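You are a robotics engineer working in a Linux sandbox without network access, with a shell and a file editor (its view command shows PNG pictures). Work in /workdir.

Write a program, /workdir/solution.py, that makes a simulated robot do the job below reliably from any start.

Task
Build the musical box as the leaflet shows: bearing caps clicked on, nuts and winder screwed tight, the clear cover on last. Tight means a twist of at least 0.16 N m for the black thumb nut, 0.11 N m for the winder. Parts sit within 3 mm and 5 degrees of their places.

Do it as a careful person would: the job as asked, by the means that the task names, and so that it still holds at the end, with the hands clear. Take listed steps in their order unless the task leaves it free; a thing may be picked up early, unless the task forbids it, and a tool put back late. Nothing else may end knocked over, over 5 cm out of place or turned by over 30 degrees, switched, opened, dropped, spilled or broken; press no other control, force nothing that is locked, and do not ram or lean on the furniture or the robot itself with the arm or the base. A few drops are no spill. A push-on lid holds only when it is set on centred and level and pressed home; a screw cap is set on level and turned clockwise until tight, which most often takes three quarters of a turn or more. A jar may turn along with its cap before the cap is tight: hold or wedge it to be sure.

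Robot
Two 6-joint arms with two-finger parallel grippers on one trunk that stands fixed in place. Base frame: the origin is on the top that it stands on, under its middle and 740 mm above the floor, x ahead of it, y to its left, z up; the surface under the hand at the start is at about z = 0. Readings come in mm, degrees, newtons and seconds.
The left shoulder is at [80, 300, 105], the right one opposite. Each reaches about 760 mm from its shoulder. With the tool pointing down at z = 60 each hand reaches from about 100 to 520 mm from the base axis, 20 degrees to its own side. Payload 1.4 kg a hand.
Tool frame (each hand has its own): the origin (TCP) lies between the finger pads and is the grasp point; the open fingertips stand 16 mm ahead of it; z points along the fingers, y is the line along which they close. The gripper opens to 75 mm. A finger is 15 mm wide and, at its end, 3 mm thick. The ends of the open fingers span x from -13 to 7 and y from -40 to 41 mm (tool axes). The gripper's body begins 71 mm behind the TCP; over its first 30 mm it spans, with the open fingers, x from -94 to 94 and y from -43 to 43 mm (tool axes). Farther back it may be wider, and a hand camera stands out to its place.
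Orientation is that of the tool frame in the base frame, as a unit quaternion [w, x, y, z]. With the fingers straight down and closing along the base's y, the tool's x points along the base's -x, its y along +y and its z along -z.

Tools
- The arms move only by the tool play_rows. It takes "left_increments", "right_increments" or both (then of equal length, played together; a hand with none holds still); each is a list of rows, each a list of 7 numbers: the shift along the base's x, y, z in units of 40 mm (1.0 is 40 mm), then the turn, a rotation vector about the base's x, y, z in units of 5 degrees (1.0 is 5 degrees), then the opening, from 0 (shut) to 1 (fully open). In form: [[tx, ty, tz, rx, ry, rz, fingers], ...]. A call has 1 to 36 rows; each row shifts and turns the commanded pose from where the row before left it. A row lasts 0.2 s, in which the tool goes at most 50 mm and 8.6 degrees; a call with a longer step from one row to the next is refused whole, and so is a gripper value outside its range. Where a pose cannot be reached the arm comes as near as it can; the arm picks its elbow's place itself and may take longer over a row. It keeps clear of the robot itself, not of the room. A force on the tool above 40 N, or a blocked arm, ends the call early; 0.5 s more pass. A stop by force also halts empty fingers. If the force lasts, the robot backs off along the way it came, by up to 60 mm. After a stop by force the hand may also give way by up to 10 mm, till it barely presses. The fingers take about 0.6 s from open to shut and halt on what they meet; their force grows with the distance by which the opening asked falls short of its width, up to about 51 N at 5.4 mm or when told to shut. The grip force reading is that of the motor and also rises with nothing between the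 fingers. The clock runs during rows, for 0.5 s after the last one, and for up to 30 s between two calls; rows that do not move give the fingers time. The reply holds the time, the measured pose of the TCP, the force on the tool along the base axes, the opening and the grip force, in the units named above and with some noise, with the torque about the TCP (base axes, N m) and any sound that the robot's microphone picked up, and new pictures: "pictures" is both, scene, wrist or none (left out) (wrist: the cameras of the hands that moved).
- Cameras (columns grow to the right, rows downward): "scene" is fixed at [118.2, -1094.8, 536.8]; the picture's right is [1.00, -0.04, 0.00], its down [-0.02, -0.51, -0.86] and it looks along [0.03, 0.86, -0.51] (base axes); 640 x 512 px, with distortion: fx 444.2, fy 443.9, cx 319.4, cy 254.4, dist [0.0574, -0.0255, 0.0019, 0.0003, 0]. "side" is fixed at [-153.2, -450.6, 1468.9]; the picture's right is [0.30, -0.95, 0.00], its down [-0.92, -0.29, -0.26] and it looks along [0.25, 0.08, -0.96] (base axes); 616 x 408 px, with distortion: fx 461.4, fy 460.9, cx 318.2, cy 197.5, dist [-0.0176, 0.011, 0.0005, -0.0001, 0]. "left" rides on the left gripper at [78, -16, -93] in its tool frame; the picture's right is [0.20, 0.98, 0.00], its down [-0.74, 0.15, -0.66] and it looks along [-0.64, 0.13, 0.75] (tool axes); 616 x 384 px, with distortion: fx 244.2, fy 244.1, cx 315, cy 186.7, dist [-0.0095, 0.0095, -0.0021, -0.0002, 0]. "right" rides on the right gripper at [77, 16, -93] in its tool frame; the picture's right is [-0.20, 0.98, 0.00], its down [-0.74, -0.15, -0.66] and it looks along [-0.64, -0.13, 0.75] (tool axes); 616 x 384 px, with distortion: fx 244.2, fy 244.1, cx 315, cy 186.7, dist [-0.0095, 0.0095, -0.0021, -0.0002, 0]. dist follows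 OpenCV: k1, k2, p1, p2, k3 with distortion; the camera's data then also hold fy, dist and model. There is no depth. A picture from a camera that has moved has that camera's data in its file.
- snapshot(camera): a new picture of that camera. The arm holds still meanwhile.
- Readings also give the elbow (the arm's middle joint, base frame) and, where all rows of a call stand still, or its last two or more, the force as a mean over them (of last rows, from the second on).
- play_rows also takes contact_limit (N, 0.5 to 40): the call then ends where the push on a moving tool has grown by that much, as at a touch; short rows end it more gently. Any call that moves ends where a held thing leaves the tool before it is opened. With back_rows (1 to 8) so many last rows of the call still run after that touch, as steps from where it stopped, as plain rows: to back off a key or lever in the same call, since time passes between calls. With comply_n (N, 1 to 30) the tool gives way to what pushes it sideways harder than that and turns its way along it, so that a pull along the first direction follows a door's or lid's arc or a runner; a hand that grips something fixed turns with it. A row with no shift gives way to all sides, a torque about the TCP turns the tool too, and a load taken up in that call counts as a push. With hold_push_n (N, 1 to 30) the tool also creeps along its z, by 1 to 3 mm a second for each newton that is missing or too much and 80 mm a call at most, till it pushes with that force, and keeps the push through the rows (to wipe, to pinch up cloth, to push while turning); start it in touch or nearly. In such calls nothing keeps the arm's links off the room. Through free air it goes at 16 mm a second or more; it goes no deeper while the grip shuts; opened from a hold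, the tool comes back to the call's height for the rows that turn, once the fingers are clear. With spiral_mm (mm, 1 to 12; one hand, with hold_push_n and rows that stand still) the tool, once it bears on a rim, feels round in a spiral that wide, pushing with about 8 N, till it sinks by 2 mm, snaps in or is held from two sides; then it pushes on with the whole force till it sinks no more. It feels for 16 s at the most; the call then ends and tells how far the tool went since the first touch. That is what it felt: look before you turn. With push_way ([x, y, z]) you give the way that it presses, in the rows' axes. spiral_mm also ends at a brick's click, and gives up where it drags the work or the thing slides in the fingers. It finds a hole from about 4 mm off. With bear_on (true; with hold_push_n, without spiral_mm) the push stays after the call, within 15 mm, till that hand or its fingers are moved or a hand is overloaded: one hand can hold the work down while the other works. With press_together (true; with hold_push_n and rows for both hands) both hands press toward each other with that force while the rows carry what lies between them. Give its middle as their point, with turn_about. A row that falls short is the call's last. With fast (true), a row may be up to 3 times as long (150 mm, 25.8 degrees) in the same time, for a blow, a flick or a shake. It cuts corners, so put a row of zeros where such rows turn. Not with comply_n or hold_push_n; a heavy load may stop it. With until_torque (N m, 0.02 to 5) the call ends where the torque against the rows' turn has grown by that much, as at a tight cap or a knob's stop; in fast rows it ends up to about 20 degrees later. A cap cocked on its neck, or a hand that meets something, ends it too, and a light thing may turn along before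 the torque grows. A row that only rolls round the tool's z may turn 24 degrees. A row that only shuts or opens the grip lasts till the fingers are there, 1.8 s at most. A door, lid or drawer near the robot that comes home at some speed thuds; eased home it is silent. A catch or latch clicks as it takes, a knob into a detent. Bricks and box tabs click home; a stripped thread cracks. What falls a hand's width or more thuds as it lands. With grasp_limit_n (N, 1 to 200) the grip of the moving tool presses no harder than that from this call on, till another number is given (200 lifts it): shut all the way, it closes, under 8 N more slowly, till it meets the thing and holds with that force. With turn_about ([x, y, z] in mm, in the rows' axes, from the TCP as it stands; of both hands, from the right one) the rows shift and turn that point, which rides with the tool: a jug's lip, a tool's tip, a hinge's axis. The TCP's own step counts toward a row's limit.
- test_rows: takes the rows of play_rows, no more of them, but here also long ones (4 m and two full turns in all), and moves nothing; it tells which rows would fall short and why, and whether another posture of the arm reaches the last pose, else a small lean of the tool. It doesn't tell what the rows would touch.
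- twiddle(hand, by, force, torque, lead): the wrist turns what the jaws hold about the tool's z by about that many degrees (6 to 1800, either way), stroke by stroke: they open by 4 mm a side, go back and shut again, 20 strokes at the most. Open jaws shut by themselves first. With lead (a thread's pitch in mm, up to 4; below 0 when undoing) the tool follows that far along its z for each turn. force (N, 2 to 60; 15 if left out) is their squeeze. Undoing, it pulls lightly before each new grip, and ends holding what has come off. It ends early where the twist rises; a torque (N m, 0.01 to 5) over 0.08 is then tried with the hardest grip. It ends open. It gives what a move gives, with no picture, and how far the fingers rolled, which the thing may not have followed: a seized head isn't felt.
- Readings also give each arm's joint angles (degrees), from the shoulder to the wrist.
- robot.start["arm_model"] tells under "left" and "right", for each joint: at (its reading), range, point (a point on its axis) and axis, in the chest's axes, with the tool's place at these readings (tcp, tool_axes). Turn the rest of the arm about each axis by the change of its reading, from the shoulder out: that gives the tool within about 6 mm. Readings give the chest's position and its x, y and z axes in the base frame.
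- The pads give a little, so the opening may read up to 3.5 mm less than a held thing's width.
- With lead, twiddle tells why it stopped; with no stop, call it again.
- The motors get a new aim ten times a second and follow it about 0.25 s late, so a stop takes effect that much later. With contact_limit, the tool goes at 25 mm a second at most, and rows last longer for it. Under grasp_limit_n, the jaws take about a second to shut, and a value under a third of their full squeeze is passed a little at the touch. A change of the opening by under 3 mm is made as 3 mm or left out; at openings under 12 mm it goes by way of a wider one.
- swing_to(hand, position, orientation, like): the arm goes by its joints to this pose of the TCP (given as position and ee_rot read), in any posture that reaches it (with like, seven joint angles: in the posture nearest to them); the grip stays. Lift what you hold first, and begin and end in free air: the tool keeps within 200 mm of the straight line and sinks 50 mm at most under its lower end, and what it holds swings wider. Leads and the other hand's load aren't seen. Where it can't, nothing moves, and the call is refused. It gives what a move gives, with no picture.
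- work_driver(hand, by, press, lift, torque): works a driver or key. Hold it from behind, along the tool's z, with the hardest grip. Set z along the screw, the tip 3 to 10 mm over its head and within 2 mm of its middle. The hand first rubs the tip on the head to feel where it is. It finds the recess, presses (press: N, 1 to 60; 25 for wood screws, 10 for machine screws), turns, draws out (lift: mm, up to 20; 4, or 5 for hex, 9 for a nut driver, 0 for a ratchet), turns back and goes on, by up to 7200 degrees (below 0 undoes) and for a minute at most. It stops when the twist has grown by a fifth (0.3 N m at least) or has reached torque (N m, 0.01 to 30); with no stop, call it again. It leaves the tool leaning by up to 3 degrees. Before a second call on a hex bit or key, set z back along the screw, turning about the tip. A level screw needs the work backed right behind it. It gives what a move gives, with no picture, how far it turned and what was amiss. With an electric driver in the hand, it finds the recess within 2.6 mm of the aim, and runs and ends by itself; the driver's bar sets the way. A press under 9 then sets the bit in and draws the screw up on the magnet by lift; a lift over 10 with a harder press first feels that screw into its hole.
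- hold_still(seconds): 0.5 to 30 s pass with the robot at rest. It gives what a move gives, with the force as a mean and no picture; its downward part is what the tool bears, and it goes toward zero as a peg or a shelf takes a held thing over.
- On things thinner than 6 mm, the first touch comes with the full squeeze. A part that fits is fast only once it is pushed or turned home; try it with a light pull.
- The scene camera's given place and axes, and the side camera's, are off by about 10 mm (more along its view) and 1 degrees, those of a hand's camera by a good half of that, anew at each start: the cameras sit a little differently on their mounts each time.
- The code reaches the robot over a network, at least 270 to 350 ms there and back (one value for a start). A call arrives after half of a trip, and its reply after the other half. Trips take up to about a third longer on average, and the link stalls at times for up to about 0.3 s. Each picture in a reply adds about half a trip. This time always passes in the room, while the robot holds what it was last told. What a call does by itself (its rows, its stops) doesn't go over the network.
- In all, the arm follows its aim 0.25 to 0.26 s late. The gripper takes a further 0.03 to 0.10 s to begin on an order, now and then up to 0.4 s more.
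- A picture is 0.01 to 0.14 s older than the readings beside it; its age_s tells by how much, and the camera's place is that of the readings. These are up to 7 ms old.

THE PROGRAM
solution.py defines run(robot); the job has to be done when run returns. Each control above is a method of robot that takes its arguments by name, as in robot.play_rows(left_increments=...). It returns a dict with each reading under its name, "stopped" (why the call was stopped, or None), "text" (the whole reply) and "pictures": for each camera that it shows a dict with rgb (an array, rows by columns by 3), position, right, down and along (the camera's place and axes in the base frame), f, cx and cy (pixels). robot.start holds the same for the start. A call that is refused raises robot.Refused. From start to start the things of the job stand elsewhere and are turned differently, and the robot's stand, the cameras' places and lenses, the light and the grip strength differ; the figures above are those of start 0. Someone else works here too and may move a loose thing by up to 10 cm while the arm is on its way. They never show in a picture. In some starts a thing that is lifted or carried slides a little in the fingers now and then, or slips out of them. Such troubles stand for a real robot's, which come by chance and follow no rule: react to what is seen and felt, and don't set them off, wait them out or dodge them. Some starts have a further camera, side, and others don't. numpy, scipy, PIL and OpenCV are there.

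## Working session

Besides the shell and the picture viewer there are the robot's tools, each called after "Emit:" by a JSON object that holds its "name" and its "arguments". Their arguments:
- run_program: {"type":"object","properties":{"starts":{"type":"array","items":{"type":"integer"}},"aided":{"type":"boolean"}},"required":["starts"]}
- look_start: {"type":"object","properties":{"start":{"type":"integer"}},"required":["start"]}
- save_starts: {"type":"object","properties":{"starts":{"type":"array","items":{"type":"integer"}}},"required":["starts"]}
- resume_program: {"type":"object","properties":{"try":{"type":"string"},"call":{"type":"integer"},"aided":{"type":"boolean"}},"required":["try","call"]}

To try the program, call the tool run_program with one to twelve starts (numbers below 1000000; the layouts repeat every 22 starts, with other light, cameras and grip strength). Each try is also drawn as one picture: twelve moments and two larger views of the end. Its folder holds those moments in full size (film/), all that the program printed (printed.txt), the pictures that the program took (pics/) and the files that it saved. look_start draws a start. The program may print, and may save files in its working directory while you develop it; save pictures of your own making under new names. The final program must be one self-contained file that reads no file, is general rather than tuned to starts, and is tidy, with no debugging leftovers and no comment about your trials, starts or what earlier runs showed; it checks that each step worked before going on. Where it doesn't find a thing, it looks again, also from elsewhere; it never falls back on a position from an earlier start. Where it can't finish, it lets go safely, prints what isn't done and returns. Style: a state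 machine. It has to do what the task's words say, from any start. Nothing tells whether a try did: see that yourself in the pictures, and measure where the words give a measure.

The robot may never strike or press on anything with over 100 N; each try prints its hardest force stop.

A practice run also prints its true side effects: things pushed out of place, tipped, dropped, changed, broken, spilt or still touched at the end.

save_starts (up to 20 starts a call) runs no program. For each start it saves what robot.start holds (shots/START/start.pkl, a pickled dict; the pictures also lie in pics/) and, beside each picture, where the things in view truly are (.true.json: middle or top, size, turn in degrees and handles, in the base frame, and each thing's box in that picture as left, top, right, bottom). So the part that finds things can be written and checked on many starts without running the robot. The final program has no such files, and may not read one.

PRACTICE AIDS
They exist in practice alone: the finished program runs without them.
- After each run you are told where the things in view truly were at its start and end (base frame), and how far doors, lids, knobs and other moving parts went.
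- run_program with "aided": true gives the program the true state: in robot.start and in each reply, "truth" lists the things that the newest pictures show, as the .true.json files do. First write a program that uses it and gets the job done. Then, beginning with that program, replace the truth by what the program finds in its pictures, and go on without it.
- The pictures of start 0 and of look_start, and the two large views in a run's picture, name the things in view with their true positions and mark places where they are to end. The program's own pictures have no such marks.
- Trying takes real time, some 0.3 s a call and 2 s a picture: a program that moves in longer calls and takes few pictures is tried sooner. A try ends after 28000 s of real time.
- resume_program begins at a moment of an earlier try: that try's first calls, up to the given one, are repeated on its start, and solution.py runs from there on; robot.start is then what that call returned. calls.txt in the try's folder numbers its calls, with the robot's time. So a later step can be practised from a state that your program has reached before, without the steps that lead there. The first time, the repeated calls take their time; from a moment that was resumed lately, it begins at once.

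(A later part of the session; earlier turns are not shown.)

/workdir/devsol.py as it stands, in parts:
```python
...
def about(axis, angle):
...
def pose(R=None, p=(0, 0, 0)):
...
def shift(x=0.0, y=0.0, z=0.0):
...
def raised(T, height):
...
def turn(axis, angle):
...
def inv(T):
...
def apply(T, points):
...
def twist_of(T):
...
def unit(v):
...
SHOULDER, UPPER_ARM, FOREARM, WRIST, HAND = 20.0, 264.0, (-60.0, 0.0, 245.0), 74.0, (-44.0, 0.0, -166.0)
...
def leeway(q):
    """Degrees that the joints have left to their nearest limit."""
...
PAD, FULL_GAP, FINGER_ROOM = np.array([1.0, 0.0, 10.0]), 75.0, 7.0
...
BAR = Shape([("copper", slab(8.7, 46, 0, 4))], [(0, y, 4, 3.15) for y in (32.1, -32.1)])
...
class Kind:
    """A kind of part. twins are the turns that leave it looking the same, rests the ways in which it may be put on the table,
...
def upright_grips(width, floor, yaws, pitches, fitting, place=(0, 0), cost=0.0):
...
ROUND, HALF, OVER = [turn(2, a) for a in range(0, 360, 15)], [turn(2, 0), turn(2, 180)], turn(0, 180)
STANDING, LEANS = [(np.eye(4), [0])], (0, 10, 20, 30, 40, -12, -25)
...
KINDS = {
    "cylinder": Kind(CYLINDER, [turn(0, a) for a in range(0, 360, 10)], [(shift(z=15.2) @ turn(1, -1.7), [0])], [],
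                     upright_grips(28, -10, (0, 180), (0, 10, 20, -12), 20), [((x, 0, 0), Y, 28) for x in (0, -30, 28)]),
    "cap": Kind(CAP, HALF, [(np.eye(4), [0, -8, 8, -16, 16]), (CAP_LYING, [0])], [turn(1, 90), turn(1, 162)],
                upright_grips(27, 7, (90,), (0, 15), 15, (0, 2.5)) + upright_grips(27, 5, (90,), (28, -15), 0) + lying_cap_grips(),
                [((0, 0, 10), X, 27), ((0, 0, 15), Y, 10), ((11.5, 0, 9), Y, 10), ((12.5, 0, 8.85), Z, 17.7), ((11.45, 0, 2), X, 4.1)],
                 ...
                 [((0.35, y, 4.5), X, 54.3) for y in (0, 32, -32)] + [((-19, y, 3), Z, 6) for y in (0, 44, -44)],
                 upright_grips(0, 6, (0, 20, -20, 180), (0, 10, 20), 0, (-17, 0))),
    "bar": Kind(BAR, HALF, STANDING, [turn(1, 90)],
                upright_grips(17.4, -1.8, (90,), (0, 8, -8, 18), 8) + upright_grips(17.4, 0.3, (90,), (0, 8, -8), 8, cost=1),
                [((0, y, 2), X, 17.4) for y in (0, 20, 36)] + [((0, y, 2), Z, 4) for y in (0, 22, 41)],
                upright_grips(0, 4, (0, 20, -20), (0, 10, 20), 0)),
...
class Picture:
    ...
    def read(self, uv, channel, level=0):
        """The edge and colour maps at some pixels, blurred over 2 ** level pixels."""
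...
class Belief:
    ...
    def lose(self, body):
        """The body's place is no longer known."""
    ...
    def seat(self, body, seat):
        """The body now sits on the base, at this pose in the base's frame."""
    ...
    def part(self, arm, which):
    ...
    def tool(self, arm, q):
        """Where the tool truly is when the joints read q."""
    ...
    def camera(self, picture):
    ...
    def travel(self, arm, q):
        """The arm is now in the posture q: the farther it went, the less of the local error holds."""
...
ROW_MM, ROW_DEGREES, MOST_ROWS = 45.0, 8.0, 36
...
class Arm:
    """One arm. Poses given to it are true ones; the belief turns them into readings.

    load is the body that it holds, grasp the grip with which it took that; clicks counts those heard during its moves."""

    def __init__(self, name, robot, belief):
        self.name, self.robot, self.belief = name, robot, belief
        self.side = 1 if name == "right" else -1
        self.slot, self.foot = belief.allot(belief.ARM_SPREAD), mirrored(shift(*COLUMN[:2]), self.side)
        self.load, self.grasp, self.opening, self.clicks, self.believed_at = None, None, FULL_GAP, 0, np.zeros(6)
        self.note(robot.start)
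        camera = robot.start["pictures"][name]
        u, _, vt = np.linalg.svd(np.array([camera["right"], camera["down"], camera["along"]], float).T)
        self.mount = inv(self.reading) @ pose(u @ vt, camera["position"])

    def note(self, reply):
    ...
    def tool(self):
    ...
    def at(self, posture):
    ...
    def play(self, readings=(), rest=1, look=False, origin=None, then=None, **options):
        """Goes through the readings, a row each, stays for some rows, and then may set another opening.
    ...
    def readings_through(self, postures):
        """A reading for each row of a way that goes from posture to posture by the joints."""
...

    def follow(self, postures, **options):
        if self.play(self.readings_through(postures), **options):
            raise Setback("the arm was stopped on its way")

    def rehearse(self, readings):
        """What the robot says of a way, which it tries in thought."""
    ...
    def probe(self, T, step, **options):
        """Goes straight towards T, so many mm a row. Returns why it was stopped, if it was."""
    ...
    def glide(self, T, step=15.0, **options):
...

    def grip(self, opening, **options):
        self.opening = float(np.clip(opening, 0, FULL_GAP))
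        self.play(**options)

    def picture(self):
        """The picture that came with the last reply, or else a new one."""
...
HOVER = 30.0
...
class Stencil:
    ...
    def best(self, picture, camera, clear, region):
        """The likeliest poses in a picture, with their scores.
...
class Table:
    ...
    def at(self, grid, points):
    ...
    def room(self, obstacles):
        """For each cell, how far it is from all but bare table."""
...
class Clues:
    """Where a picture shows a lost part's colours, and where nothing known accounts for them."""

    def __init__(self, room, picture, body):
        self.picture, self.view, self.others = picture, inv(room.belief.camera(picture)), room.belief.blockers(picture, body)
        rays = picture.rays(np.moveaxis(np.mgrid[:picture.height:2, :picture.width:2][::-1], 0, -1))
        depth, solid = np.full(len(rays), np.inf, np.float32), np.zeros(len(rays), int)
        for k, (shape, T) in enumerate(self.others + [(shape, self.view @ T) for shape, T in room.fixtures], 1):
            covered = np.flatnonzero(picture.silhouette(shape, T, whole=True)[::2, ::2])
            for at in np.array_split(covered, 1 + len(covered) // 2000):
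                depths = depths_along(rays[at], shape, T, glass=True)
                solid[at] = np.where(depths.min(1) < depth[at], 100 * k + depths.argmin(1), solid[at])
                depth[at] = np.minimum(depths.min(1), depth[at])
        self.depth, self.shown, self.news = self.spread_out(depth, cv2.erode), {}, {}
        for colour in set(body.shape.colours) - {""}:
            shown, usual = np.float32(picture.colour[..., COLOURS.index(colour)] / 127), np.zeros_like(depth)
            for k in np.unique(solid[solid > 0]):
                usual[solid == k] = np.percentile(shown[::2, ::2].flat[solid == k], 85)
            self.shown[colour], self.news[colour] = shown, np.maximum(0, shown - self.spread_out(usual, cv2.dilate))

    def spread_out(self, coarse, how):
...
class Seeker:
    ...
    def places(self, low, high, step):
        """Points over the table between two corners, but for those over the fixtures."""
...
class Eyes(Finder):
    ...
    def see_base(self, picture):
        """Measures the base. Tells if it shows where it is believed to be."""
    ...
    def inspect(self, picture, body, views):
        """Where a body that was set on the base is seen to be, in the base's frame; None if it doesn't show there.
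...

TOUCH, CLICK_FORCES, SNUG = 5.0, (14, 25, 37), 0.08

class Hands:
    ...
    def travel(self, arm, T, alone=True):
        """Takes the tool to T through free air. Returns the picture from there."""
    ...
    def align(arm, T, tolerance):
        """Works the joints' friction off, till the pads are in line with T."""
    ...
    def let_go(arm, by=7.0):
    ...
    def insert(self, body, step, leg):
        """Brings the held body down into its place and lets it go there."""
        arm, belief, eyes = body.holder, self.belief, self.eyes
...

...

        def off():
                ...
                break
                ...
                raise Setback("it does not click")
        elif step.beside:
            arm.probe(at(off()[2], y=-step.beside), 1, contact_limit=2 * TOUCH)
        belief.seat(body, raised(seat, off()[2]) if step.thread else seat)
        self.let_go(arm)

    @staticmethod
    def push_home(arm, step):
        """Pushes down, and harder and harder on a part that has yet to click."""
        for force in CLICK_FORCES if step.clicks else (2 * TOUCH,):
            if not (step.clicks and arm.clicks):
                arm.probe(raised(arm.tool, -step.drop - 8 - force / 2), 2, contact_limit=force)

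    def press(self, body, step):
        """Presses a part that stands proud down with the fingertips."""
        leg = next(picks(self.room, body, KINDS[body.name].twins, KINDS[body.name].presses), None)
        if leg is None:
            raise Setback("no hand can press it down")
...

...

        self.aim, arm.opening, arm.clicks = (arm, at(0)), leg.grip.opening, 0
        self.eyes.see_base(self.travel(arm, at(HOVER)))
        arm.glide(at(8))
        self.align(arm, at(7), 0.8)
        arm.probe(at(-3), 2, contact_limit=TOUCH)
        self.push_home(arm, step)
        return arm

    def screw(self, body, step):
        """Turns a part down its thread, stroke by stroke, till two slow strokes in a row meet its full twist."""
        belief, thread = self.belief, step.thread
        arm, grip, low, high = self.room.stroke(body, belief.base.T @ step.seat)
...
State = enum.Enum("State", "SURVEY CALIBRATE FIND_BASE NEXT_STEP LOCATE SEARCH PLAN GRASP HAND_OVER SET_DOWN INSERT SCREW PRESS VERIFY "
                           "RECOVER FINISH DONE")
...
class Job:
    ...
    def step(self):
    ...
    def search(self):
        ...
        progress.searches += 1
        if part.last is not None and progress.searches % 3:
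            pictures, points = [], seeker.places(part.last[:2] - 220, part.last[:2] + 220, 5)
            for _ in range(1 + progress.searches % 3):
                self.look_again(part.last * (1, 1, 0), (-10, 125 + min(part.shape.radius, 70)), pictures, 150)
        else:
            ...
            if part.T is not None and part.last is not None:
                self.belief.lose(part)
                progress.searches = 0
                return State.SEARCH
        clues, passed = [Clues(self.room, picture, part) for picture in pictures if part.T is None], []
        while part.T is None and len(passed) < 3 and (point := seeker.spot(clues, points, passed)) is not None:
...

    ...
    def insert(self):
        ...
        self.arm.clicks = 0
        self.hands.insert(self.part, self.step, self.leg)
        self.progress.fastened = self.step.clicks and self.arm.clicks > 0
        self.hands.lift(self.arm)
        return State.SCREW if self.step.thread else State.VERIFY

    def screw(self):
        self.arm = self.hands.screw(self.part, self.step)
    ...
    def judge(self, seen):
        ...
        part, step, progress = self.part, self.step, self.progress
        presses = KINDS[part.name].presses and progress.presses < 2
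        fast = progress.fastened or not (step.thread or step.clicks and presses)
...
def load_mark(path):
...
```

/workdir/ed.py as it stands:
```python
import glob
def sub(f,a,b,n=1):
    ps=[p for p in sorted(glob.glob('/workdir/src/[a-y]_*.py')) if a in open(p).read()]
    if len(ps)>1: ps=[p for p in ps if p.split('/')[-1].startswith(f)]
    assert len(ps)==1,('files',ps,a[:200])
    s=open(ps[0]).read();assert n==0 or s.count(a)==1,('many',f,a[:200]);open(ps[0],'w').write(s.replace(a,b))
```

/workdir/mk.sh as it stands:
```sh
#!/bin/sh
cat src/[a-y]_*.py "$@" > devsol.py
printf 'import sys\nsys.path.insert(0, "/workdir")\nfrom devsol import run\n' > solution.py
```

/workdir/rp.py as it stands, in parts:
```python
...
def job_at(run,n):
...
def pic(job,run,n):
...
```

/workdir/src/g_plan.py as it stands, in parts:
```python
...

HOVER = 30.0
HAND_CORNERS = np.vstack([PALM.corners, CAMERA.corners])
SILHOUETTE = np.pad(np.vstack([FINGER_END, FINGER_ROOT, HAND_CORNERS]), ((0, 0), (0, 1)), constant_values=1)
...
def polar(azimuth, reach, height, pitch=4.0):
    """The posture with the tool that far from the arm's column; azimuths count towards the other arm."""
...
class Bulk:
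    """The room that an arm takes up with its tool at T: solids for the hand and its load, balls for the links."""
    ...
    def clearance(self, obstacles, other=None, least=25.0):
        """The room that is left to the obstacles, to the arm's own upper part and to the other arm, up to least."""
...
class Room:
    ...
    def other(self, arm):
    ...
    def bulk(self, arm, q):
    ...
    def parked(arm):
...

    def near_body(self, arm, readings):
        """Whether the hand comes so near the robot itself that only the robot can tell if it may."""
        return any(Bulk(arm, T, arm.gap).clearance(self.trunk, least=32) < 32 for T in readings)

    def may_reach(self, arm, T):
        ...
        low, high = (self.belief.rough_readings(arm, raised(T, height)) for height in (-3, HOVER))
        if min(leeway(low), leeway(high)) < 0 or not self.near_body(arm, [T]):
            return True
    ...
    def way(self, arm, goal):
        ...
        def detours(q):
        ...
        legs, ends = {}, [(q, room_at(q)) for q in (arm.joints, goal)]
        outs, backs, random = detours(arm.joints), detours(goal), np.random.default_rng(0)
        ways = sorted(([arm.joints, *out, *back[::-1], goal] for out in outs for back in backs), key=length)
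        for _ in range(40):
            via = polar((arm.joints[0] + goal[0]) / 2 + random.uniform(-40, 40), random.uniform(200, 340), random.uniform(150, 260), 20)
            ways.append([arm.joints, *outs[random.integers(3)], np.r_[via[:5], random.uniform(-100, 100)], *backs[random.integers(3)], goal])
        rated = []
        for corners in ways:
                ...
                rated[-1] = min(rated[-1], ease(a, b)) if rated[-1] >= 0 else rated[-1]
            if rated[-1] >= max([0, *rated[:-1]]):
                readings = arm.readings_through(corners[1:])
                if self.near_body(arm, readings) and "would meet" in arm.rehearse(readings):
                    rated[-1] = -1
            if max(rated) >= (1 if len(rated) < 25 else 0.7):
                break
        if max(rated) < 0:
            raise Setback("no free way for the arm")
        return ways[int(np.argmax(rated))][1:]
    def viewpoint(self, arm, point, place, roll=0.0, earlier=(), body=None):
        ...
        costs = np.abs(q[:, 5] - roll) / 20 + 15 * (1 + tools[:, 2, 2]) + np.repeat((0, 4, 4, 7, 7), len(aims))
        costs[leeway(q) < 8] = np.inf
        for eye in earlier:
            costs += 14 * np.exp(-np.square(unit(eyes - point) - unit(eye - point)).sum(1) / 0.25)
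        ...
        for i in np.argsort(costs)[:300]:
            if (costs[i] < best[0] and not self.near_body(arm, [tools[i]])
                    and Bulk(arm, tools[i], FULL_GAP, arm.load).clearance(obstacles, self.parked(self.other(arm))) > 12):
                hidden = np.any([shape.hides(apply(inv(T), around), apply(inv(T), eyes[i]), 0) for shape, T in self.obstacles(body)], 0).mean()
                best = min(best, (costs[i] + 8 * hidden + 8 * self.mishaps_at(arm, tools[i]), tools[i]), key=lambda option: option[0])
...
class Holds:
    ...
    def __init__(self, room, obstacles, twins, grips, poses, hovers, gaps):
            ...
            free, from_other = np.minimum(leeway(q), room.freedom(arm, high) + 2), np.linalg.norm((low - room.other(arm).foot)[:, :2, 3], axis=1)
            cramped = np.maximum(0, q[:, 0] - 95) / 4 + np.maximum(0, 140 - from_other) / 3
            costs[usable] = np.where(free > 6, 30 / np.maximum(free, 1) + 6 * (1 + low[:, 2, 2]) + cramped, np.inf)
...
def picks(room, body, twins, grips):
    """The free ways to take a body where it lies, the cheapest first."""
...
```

View /workdir/v/a.png

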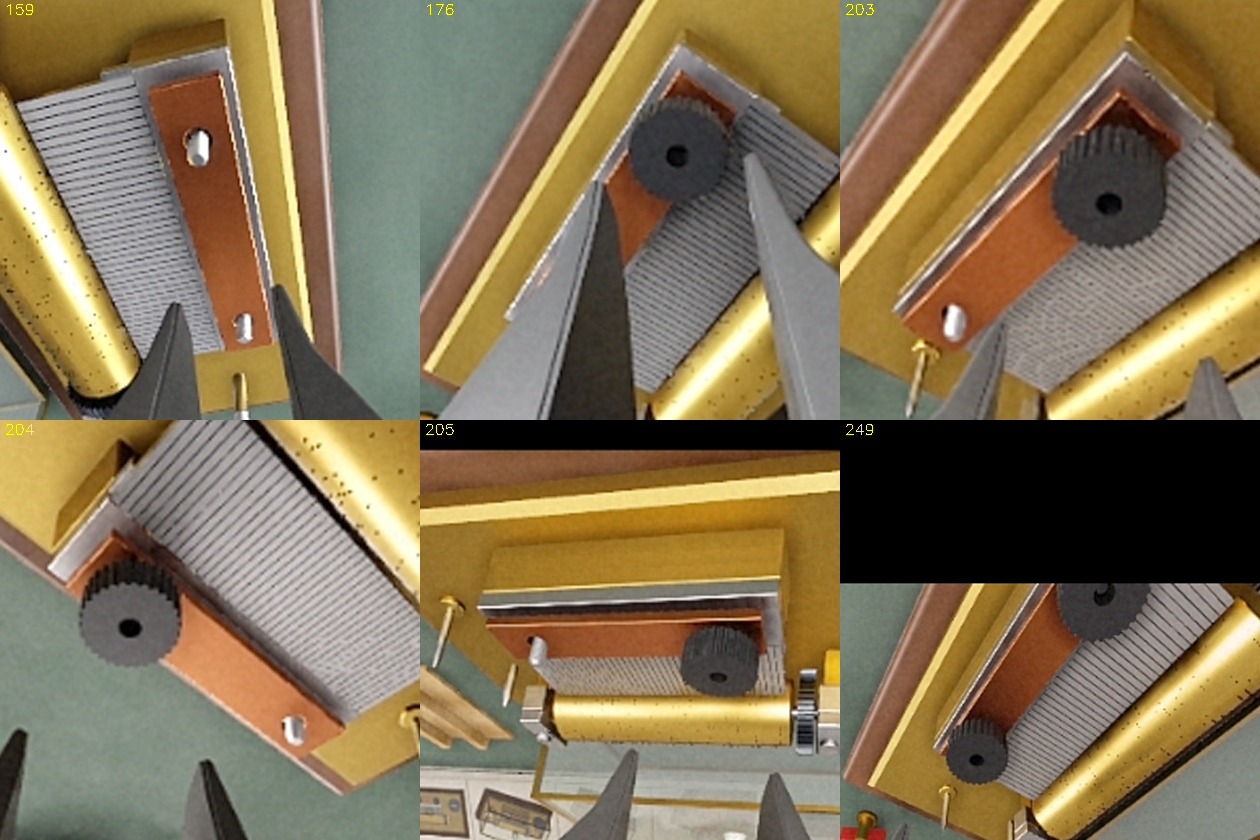

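```bash
cd /workdir && cat > t1.py <<'E'
exec(open('rp.py').read())
run='021_start32'
job=job_at(run,159);B=job.belief;bar=job.part
if bar is None or bar.name!='bar':
    job=load_mark(f'/workdir/runs/{run}/marks/0159_verify.pkl');B=job.belief;bar=job.part
for ns in ((159,),(168,),(171,),(176,),(178,),(179,),(159,178),(202,),(203,204,205)):
    job=load_mark(f'/workdir/runs/{run}/marks/0159_verify.pkl');B=job.belief;bar=job.part;views=[]
    for n in ns:
        p=pic(job,run,n);job.eyes.see_base(p);seen=job.eyes.inspect(p,bar,views)
    print(ns,None if seen is None else twist_of(inv(STEPS[4].seat)@seen))
E
python t1.py; for f in runs/01[5-8]*/log.txt runs/021_start32/log.txt; do awk -v f=$f '/== INSERT bar/{on=1} on&&/ off /{l=$0} /== VERIFY bar/{if(on)print f,l; on=0}' $f; done
```

```text
(159,) [ 0.2  -0.56  0.2   1.93 -0.43  0.13]
(168,) [ 0.01 -0.76  4.88 -0.89 -0.53 -0.14]
(171,) [-0.09 -0.83  4.77 -0.8  -0.53 -0.37]
(176,) [-0.27 -0.67  4.32 -0.5  -0.64 -0.54]
(178,) [ 0.46 -1.08 -0.7  -1.4   0.09 -0.54]
(179,) [ 0.11 -1.03  0.72 -0.16  0.48 -0.07]
(159, 178) [ 0.1  -0.98  1.09  1.42  0.23  0.13]
(202,) [-0.65 -1.02  1.71  0.76  0.94 -0.06]
(203, 204, 205) [-1.34 -0.71  2.43  0.16  1.58 -0.29]
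runs/015_start2/log.txt       off [ 1.31 -0.42  0.81] tilt 1.1
runs/015_start5/log.txt       off [ 0.15 -0.11  0.86] tilt 0.3
runs/015_start8/log.txt       off [ 1.05 -1.08  0.06] tilt 0.4
runs/017_start23/log.txt       off [-0.19  0.02  0.36] tilt 0.3
runs/017_start24/log.txt       off [ 0.11 -0.48  2.96] tilt 0.5
runs/017_start24/log.txt       off [ 0.01  0.79 -0.07] tilt 1.0
runs/017_start26/log.txt       off [-0.1   0.56  0.91] tilt 0.5
runs/017_start28/log.txt       off [-0.39  0.21  2.7 ] tilt 0.2
runs/017_start30/log.txt       off [-0.41  0.39  3.13] tilt 0.1
runs/017_start30/log.txt       off [ 0.38 -1.37  1.54] tilt 0.2
runs/017_start30/log.txt       off [-0.44  0.8   3.33] tilt 0.3
runs/017_start30/log.txt       off [-0.49  1.17  3.43] tilt 0.8
runs/017_start30/log.txt       off [-0.01  0.22  0.2 ] tilt 0.2
runs/018_start23/log.txt       off [0.62 0.19 0.  ] tilt 0.2
runs/021_start32/log.txt       off [-0.61 -0.57  2.84] tilt 0.1
runs/021_start32/log.txt       off [ 0.21 -0.7  -0.81] tilt 0.7
```

```bash
cd /workdir && grep -n "class Picture" -A62 src/d_vision.py | cut -c1-170; grep -n "def blockers" -B1 -A22 src/e_belief.py | cut -c1-170;  grep -n "def seat" -A16 src/e_belief.py | cut -c1-170
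```

```text
16:class Picture:
17-    """One picture of a hand's camera, with its edge and colour maps."""
18-
19-    def __init__(self, data, arm):
20-        self.arm, self.joints, self.gap, self.load = arm, arm.joints, arm.gap, arm.load
21-        self.rgb = np.asarray(data["rgb"])
22-        self.height, self.width = self.rgb.shape[:2]
23-        self.K = np.array([[data["f"], 0, data["cx"]], [0, data.get("fy", data["f"]), data["cy"]], [0, 0, 1]], float)
24-        self.dist = np.array(data.get("dist", np.zeros(5)), float)
25-        smooth = cv2.GaussianBlur(np.float32(self.rgb / 255) ** 0.75 * 255, (0, 0), 0.7)
26-        gx, gy = cv2.Scharr(smooth, cv2.CV_32F, 1, 0), cv2.Scharr(smooth, cv2.CV_32F, 0, 1)
27-        self.slopes = [np.int16(np.rint(g)) for g in (gx, gy)]
28-        self.grain = 0.5 + 2.0 * float(np.percentile(np.linalg.norm(gx[::4, ::4] / 32, axis=2), 30))
29-        self.pyramid = [np.dstack([np.int8(np.rint(127 * maps)) for maps in (self.edge_maps(gx / 32, gy / 32), self.colour_maps())])]
30-        self.colour = self.pyramid[0][..., 8:]
31-
32-    def colour_maps(self):
33-        """How much each pixel looks like each material; the green table sets the white balance."""
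34-        log = np.log(cv2.GaussianBlur(np.float32(self.rgb), (0, 0), 0.8) + 8)
35-        red, blue = log[..., 0] - log[..., 1], log[..., 2] - log[..., 1]
36-        green = (red < -0.09) & (red > -0.4) & (blue < 0) & (blue > -0.3) & (log[..., 1] > 3.7)
37-        r0, b0, l0 = (float(np.median(v[green])) for v in (red, blue, log[..., 1])) if green.mean() > 0.02 else (-0.2, -0.11, 4.7)
38-        red, blue, light = red - r0, blue - b0, log[..., 1] - l0
39-        thing = np.maximum(ramp(red / -r0, 0.3, 0.65), ramp(np.abs(blue), 0.15, 0.25))
40-        grey = thing * ramp(-red, -0.38, -0.3) * ramp(blue, -0.12, -0.02) * ramp(-blue, -0.35, -0.25)
41-        warm = ramp(red, 0.12, 0.22)
42-        maps = {"table": (1 - thing) * ramp(light, -1.3, -0.9),
43-                "black": grey * ramp(-light, 0.3, 0.55),
44-                "steel": grey * ramp(light, -0.75, -0.45),
45-                "white": grey * ramp(light, 0.2, 0.42),
46-                "brass": warm * ramp(-blue - 1.2 * (red - 0.2), 0.08, 0.22),
47-                "walnut": ramp(red, 0.32, 0.45) * ramp(blue + 0.7 * red, -0.05, 0.08),
48-                "blue": ramp(blue, 0.25, 0.4),
49-                "red": ramp(red + blue, 0.35, 0.6) * ramp(red, 0.65, 0.85),
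50-                "copper": ramp(red, 0.5, 0.62) * ramp(-blue, 0.15, 0.3),
51-                "pine": warm * ramp(-blue, 0.03, 0.1) * ramp(blue, -0.6, -0.42) * ramp(-red, -0.58, -0.48)}
52-        broad = cv2.morphologyEx(cv2.blur(maps["brass"], (3, 3)), cv2.MORPH_OPEN, np.ones((15, 15), np.uint8))
53-        maps["wire"] = np.maximum(0, maps["brass"] - 1.5 * cv2.dilate(broad, np.ones((7, 7), np.uint8)))
54-        return np.stack([maps[name] for name in COLOURS], -1)
55-
56-    def edge_maps(self, gx, gy):
57-        """Edges by their direction, in 8 channels."""
58-        xx, yy, xy = (np.einsum("ijk,ijk->ij", a, b) for a, b in ((gx, gx), (gy, gy), (gx, gy)))
59-        total = xx + yy + 1e-6
60-        strength = total / (total + (3 * self.grain) ** 2)
61-        c, s = (xx - yy) / total, 2 * xy / total
62-        along = [np.maximum(0, c * math.cos(k * math.pi / 4) + s * math.sin(k * math.pi / 4)) for k in range(8)]
63-        edges = np.stack([strength * a * a * a for a in along], -1)
64-        return cv2.GaussianBlur(edges - cv2.blur(edges, (21, 21)), (0, 0), 0.8)
65-
66-    def read(self, uv, channel, level=0):
67-        """The edge and colour maps at some pixels, blurred over 2 ** level pixels."""
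68-        while len(self.pyramid) <= level:
69-            self.pyramid.append(np.float16(cv2.pyrDown(np.float32(self.pyramid[-1]))))
70-        maps, at = self.pyramid[level], np.rint(uv / 2 ** level).astype(int)
71-        return np.float32(maps[np.clip(at[..., 1], 0, len(maps) - 1), np.clip(at[..., 0], 0, maps.shape[1] - 1), channel]) / 127
72-
73-    def silhouette(self, shape, T, whole=False):
74-        """1 for the pixels that a shape's solids cover, or else its whole hull; the shape is at T in the camera's frame."""
75-        image = np.zeros((self.height, self.width), np.uint8)
76-        for points in [shape.probes] if whole else [np.vstack([solid, shape.points[shape.owner == k]]) for k, solid in enumerate(shape.solids)]:
77-            points = apply(T, points)
78-            if (points[:, 2] > 5).sum() > 2:
161-
162:    def blockers(self, picture, but=None):
163-        """All that may hide something in the picture, placed in the camera's frame."""
164-        arm = picture.arm
165-        from_tool, from_world = inv(self.mount(arm)), inv(self.camera(picture))
166-        found = hand_at(from_tool, picture.gap)[:3]
167-        found += [(body.shape, from_tool @ body.T if body.holder is arm else from_world @ self.where(body)) for body in self.placed(but)]
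168-        for holder in {body.holder for body in self.bodies} - {None, arm}:
169-            found += hand_at(from_world @ holder.tool, holder.gap)
170-        return found
171-
172-    def unexplained(self, picture):
173-        """The pixels that show nothing known."""
174-        return np.max([picture.silhouette(*blocker) for blocker in self.blockers(picture)], 0) == 0
175-
176-    def measure(self, picture, body, pinned=None, spread=None):
177-        """Fits a body to a picture near where it is expected.
178-
179-        pinned tells to how many mm its line of sight is known; spread takes the place of what the filter knows."""
180-        self.travel(picture.arm, picture.joints)
181-        T, H = self.expect(picture, body)
182-        spread = H @ self.P @ H.T if spread is None else body.own(spread)
183-        if pinned:
184-            across = np.linalg.svd([inv(T)[:3, 3] - body.shape.centre])[2][1:] @ adjoint(shift(*-body.shape.centre))[:3]
66:    def seat(self, body, seat):
67-        """The body now sits on the base, at this pose in the base's frame."""
68-        self.put(body, self.base.T @ seat, np.zeros((6, 6)))
69-        body.seat = seat
70-
71-    def merge(self, body):
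72-        """The body now counts as a piece of the base."""
73-        self.base.shape = self.base.shape.joined(body.shape, body.seat)
74-        self.bodies.remove(body)
75-
76-    def doubt(self, arm):
77-        """Allows that an arm is farther off in its posture than is usual."""
78-        local = self.part(arm, self.LOCAL)
79-        self.P[local, local] += variance(3, 3, 3, 1, 1, 1)
80-
81-    def part(self, arm, which):
82-        return slice(arm.slot.start + which.start, arm.slot.start + which.stop)
```

```bash
cd /workdir && cat > t1.py <<'E'
from ed import sub
sub('g','''    def near_body(self, arm, readings):
        """Whether the hand comes so near the robot itself that only the robot can tell if it may."""
        return any(Bulk(arm, T, arm.gap).clearance(self.trunk, least=32) < 32 for T in readings)
''','''    def near_body(self, arm, T):
        """Whether the arm comes so near the rest of the robot that only the robot can tell if it may."""
        return Bulk(arm, T, arm.gap).clearance(self.trunk, self.parked(self.other(arm)), 32) < 32
''')
sub('g','not self.near_body(arm, [T]):','not self.near_body(arm, T):')
sub('g','''        outs, backs, random = detours(arm.joints), detours(goal), np.random.default_rng(0)
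''','''        outs, backs, random = detours(arm.joints) + [[arm.came_by]], detours(goal), np.random.default_rng(0)
''')
sub('g','''        for _ in range(40):
            via = polar((arm.joints[0] + goal[0]) / 2 + random.uniform(-40, 40), random.uniform(200, 340), random.uniform(150, 260), 20)
            ways.append([arm.joints, *outs[random.integers(3)], np.r_[via[:5], random.uniform(-100, 100)], *backs[random.integers(3)], goal])
''','''        for out in [*outs[:3]] * 10 + [[arm.joints + random.uniform(-15, 15, 6)] for _ in range(30)]:
            via = polar((arm.joints[0] + goal[0]) / 2 + random.uniform(-40, 40), random.uniform(200, 340), random.uniform(150, 260), 20)
            ways.append([arm.joints, *out, np.r_[via[:5], random.uniform(-100, 100)], *backs[random.integers(3)], goal])
''')
sub('g','''            if rated[-1] >= max([0, *rated[:-1]]):
                readings = arm.readings_through(corners[1:])
                if self.near_body(arm, readings) and "would meet" in arm.rehearse(readings):
                    rated[-1] = -1
            if max(rated) >= (1 if len(rated) < 25 else 0.7):
''','''            if rated[-1] > max([0, *rated[:-1]]) and "would meet" in arm.rehearse(arm.readings_through(corners[1:])):
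                rated[-1] = -1
            if max(rated) >= (1 if len(rated) < 30 else 0.7 if len(rated) < 60 else 0.3):
''')
sub('g','        if max(rated) < 0:\n','        if max(rated) <= 0:\n')
sub('g','        costs[leeway(q) < 8] = np.inf\n','        costs[(leeway(q) < 8) | (q[:, 0] > BEHIND_POLE)] = np.inf\n')
sub('g','''            if (costs[i] < best[0] and not self.near_body(arm, [tools[i]])
                    and Bulk(arm, tools[i], FULL_GAP, arm.load).clearance(obstacles, self.parked(self.other(arm))) > 12):
''','''            if costs[i] < best[0] and not self.near_body(arm, tools[i]) and Bulk(arm, tools[i], FULL_GAP, arm.load).clearance(obstacles) > 12:
''')
sub('g','HOVER = 30.0\n','HOVER, BEHIND_POLE = 30.0, 95.0\n')
sub('g','np.maximum(0, q[:, 0] - 95) / 4','np.maximum(0, q[:, 0] - BEHIND_POLE) / 4')
sub('f','''    load is the body that it holds, grasp the grip with which it took that; clicks counts those heard during its moves."""
''','''    load is the body that it holds, grasp the grip with which it took that; clicks counts those heard during its moves;
    came_by is the last corner of its latest way."""
''')
sub('f','''        self.mount = inv(self.reading) @ pose(u @ vt, camera["position"])
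''','''        self.mount, self.came_by = inv(self.reading) @ pose(u @ vt, camera["position"]), self.joints
''')
sub('f','''    def follow(self, postures, **options):
''','''    def follow(self, postures, **options):
        self.came_by = [self.joints, *postures][-2]
''')
sub('f','''    def grip(self, opening, **options):
''','''    def jiggle(self, by):
        """Pushes down and works to and fro in all directions, so that what the fingers bear on slips off any ledge."""
        way = [shift(*by * math.sin(math.radians(30 * i)) * about(2, 5 * i)[:, 0]) @ self.reading for i in range(1, MOST_ROWS + 1)]
        self.play(way, rest=0, hold_push_n=8, push_way=[0, 0, -1])

    def grip(self, opening, **options):
''')
sub('h','''        self.depth, self.shown, self.news = self.spread_out(depth, cv2.erode), {}, {}
''','''        for bulk, first in ((room.bulk(picture.arm, picture.joints), Bulk.WRIST.stop), (room.parked(room.other(picture.arm)), 0)):
            for centre, radius in zip(apply(self.view, bulk.centres[first:]), Bulk.RADII[first:] + 15):
                depth[unit(rays) @ centre > math.sqrt(max(0, centre @ centre - radius ** 2))] = 0
        self.depth, self.shown, self.news = self.spread_out(depth, cv2.erode), {}, {}
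''')
sub('h','''    """Where a picture shows a lost part's colours, and where nothing known accounts for them."""
''','''    """Where a picture shows a lost part's colours, and where nothing known accounts for them. The arms hide all that is in line with them."""
''')
sub('k','''        if part.last is not None and progress.searches % 3:
            pictures, points = [], seeker.places(part.last[:2] - 220, part.last[:2] + 220, 5)
            for _ in range(1 + progress.searches % 3):
''','''        if part.last is not None and progress.searches % 2:
            pictures, points = [], seeker.places(part.last[:2] - 220, part.last[:2] + 220, 5)
            for _ in range(2 if progress.searches == 1 else 3):
''')
sub('k','''                self.belief.lose(part)
                progress.searches = 0
                return State.SEARCH
''','''                self.belief.lose(part)
                return State.SEARCH
''')
# ledges
sub('c','''                upright_grips(17.4, -1.8, (90,), (0, 8, -8, 18), 8) + upright_grips(17.4, 0.3, (90,), (0, 8, -8), 8, cost=1),
''','''                upright_grips(17.4, 0.3, (90,), (0, 8, -8, 18), 8),
''')
sub('c','''    "bar": Kind(BAR, HALF, STANDING, [turn(1, 90)],
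                upright_grips(''','''    "bar": Kind(BAR, HALF, STANDING, [turn(1, 90)], upright_grips(''')
sub('c','upright_grips(0, 6, (0, 20, -20, 180), (0, 10, 20), 0, (-17, 0))','upright_grips(0, 6, (0, 15, -15, 180), (0, 10, -10), 0, (-25, 0))')
sub('j','''        elif step.beside:
            arm.probe(at(off()[2], y=-step.beside), 1, contact_limit=2 * TOUCH)
        belief.seat(body, raised(seat, off()[2]) if step.thread else seat)
        self.let_go(arm)
''','''        elif step.beside:
            arm.probe(at(off()[2], y=-step.beside), 1, contact_limit=2 * TOUCH)
        elif bottom < 0 and off()[2] > PROUD and not step.thread:
            arm.jiggle(2)
        left_high = off()[2] > PROUD and not step.clicks and (step.thread or KINDS[body.name].presses)
        belief.seat(body, raised(seat, off()[2]) if left_high else seat)
        self.let_go(arm)
        return left_high
''')
sub('j','''        """Brings the held body down into its place and lets it go there."""''','''        """Brings the held body down into its place and lets it go there. Tells if it has yet to be screwed or pressed down."""''')
sub('j','TOUCH, CLICK_FORCES, SNUG = 5.0, (14, 25, 37), 0.08','TOUCH, CLICK_FORCES, SNUG, PROUD = 5.0, (14, 25, 37), 0.08, 1.2')
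sub('j','''        """Pushes down, and harder and harder on a part that has yet to click."""
        for force in CLICK_FORCES if step.clicks else (2 * TOUCH,):
            if not (step.clicks and arm.clicks):
''','''        """Pushes down harder and harder, till there is a click."""
        for force in CLICK_FORCES:
            if not arm.clicks:
''')
sub('j','''        leg = next(picks(self.room, body, KINDS[body.name].twins, KINDS[body.name].presses), None)
''','''        seen, seated = (apply(T, body.shape.corners)[:, 2].max() for T in (body.seat, step.seat))
        self.belief.seat(body, step.seat)
        leg = next(picks(self.room, body, KINDS[body.name].twins, KINDS[body.name].presses), None)
''')
sub('j','''        self.eyes.see_base(self.travel(arm, at(HOVER)))
        arm.glide(at(8))
        self.align(arm, at(7), 0.8)
        arm.probe(at(-3), 2, contact_limit=TOUCH)
        self.push_home(arm, step)
        return arm
''','''        self.eyes.see_base(self.travel(arm, at(HOVER)))
        arm.glide(at(seen - seated + 8))
        self.align(arm, at(seen - seated + 7), 0.8)
        arm.probe(at(-5), 2, contact_limit=TOUCH)
        if step.clicks:
            self.push_home(arm, step)
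        elif arm.tool[2, 3] > at(PROUD)[2, 3] or body.name != "comb":
            arm.jiggle(3)
        return arm
''')
sub('j','        elif arm.tool[2, 3] > at(PROUD)[2, 3] or body.name != "comb":\n','        else:\n')
sub('k','''        self.hands.insert(self.part, self.step, self.leg)
''','''        left_high = self.hands.insert(self.part, self.step, self.leg)
''')
sub('k','''        return State.SCREW if self.step.thread else State.VERIFY

    def screw''','''        return State.SCREW if self.step.thread else State.PRESS if left_high else State.VERIFY

    def screw''')
sub('k','progress.presses < 2','progress.presses < 3')
E
PYTHONPATH=/workdir python t1.py && sed -i 's/    job = _U(open(path, .rb.)).load()/&\n    for a in job.arms: a.came_by = getattr(a, "came_by", a.joints)/' devhook.py && ./mk.sh devhook.py && export OMP_NUM_THREADS=1 OPENBLAS_NUM_THREADS=1 && time timeout 300 python mock.py 12 2>&1 | tail -5; grep -n "" runs/021_start34/calls.txt | sed -n '158,166p' | cut -c1-150; ls runs/021_start34/marks | sed -n '40,60p' | tr '\n' ' '; ls runs/021_start22/marks | tr '\n' ' '
```

```text
The musical box is built.
12 calls 496 t 805 cpu 67 tight {200: -3, 240: -2, 248: -2, 369: -9, 456: -4, 473: -5} tests 169
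158:158 407.5 s play_rows
159:159 408.9 s play_rows
160:160 410.5 s play_rows
161:161 415.0 s play_rows
162:162 418.3 s play_rows
163:163 423.2 s play_rows
164:164 428.6 s play_rows
165:165 430.4 s play_rows
166:166 431.7 s play_rows
0129_plan.pkl 0131_set_down.pkl 0140_plan.pkl 0141_grasp.pkl 0151_insert.pkl 0151_plan.pkl 0160_verify.pkl 0163_press.pkl 0169_verify.pkl 0172_press.pkl 0177_verify.pkl 0180_locate.pkl 0180_plan.pkl 0180_recover.pkl 0180_search.pkl 0185_grasp.pkl 0185_plan.pkl 0189_recover.pkl 0190_locate.pkl 0190_search.pkl 0195_locate.pkl 0000_survey.pkl 0014_calibrate.pkl 0023_locate.pkl 0023_next_step.pkl 0023_plan.pkl 0024_grasp.pkl 0028_recover.pkl 0029_locate.pkl 0029_search.pkl 0051_locate.pkl 0051_recover.pkl 0051_search.pkl 0052_locate.pkl 0052_recover.pkl 0052_search.pkl 0053_locate.pkl 0053_recover.pkl 0053_search.pkl 0054_locate.pkl 0054_recover.pkl 0054_search.pkl 0055_locate.pkl 0055_recover.pkl 0055_search.pkl 0056_locate.pkl 0056_recover.pkl 0056_search.pkl 0057_locate.pkl 0057_recover.pkl 0057_search.pkl 0058_locate.pkl 0058_recover.pkl 0058_search.pkl 0059_locate.pkl 0059_recover.pkl 0059_search.pkl 0060_locate.pkl 0060_recover.pkl 0060_search.pkl 0061_locate.pkl 0061_recover.pkl 0061_search.pkl 0062_locate.pkl 0062_recover.pkl 0062_search.pkl 0063_locate.pkl 0063_recover.pkl 0063_search.pkl 0064_finish.pkl 0064_recover.pkl 
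real	1m9.897s
user	1m7.832s
sys	0m1.318s
```

```bash
cd /workdir && echo '{"resume":{"34":"021_start34/marks/0160_verify.pkl","22":"021_start22/marks/0051_recover.pkl"},"patch":"job.steps=job.steps[:2 if job.step.name==\"comb\" else 1]"}' > dev.json
```

```text
(no output)
```

Emit:
{"name": "resume_program", "arguments": {"try": "021_start34", "call": 160}}

```text
start 34: the program ran to its end; ended at 571 s after 82 calls; force stops 0; side effects: none; picture: runs/022_start34/film.png
truly, at the start (base frame, mm): pinned cylinder middle [216.0, -91.0, 20.0], turned -85.0 degrees; steel comb middle [421.0, -87.0, 17.0], turned -77.0 degrees; copper clamp bar middle [480.0, -73.0, 16.0], turned -77.0 degrees; spring barrel middle [108.0, -46.0, 11.0], turned 178.0 degrees; governor wheel middle [369.0, -187.0, 9.0], turned -28.0 degrees; air brake middle [96.0, -146.0, 12.0], turned -178.0 degrees; clear cover middle [442.0, 155.0, 50.0], turned -91.0 degrees; bearing cap middle [314.0, -105.0, 5.0], turned -178.0 degrees; bearing cap middle [320.0, -33.0, 5.0], turned 29.0 degrees; black thumb nut middle [349.0, -267.0, 7.0], turned 43.0 degrees; black thumb nut middle [416.0, -311.0, 7.0], turned -64.0 degrees; winder middle [161.0, -293.0, 6.0], turned -132.0 degrees; key block middle [412.0, 438.0, 29.0], turned -90.0 degrees; key block middle [255.0, 438.0, 29.0], turned -90.0 degrees; musical box base middle [275.0, 140.0, 37.0], turned -90.0 degrees; comb rest middle [440.0, -83.0, 7.0], turned -77.0 degrees
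truly, at the end (base frame, mm): pinned cylinder middle [298.0, 136.0, 58.0], turned -90.0 degrees; steel comb middle [255.0, 135.0, 56.0], turned -90.0 degrees; copper clamp bar middle [239.0, 136.0, 63.0], turned -90.0 degrees; spring barrel middle [108.0, -46.0, 11.0], turned 178.0 degrees; governor wheel middle [369.0, -187.0, 9.0], turned -28.0 degrees; air brake middle [96.0, -146.0, 12.0], turned -178.0 degrees; clear cover middle [442.0, 155.0, 50.0], turned -91.0 degrees; bearing cap middle [297.0, 202.0, 64.0], turned 90.0 degrees; bearing cap middle [297.0, 73.0, 64.0], turned -89.0 degrees; black thumb nut middle [349.0, -267.0, 7.0], turned 43.0 degrees; black thumb nut middle [416.0, -311.0, 7.0], turned -64.0 degrees; winder middle [161.0, -293.0, 6.0], turned -132.0 degrees; key block middle [255.0, 438.0, 29.0], turned -90.0 degrees; black piano key middle [190.0, 585.0, 15.0], turned -180.0 degrees; black piano key middle [232.0, 585.0, 15.0], turned -180.0 degrees; black piano key middle [274.0, 585.0, 15.0], turned -180.0 degrees
setback at call 210 insert bar it slipped out of the fingers
The musical box is built.
```

Emit:
{"name": "resume_program", "arguments": {"try": "021_start22", "call": 51}}

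```text
start 22: the program ran to its end; ended at 366 s after 138 calls; force stops 0; side effects: none; picture: runs/023_start22/film.png
truly, at the start (base frame, mm): pinned cylinder middle [12.0, -473.0, 15.0], turned -144.0 degrees; steel comb middle [375.0, -400.0, 17.0], turned -90.0 degrees; copper clamp bar middle [436.0, -400.0, 16.0], turned -90.0 degrees; spring barrel middle [143.0, -504.0, 11.0], turned 92.0 degrees; governor wheel middle [359.0, -519.0, 9.0], turned 63.0 degrees; air brake middle [383.0, -308.0, 12.0], turned -179.0 degrees; clear cover middle [442.0, -123.0, 50.0], turned -89.0 degrees; bearing cap middle [300.0, -350.0, 5.0], turned -164.0 degrees; bearing cap middle [303.0, -402.0, 5.0], turned 122.0 degrees; black thumb nut middle [74.0, -601.0, 7.0], turned 31.0 degrees; black thumb nut middle [477.0, -471.0, 7.0], turned 171.0 degrees; winder middle [391.0, -599.0, 6.0], turned -48.0 degrees; front strip middle [403.0, 310.0, 12.0], turned -90.0 degrees; fall board middle [447.0, 310.0, 15.0], turned -90.0 degrees; black piano key middle [358.0, 285.0, 15.0], turned -180.0 degrees; black piano key middle [316.0, 285.0, 15.0], turned -180.0 degrees
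truly, at the end (base frame, mm): pinned cylinder middle [297.0, -164.0, 58.0], turned -90.0 degrees; steel comb middle [375.0, -400.0, 17.0], turned -90.0 degrees; copper clamp bar middle [436.0, -400.0, 16.0], turned -90.0 degrees; spring barrel middle [143.0, -504.0, 11.0], turned 92.0 degrees; governor wheel middle [359.0, -519.0, 9.0], turned 63.0 degrees; air brake middle [383.0, -308.0, 12.0], turned -179.0 degrees; clear cover middle [442.0, -123.0, 50.0], turned -89.0 degrees; bearing cap middle [300.0, -350.0, 5.0], turned -164.0 degrees; bearing cap middle [303.0, -402.0, 5.0], turned 122.0 degrees; black thumb nut middle [74.0, -601.0, 7.0], turned 31.0 degrees; black thumb nut middle [477.0, -471.0, 7.0], turned 171.0 degrees; winder middle [391.0, -599.0, 6.0], turned -48.0 degrees; cylinder rest middle [220.0, -400.0, 7.0], turned -90.0 degrees; black piano key middle [190.0, 285.0, 15.0], turned -180.0 degrees; black piano key middle [232.0, 285.0, 15.0], turned -180.0 degrees; black piano key middle [274.0, 285.0, 15.0], turned -180.0 degrees
setback at call 152 set_down cylinder it slipped out of the fingers
The musical box is built.
```

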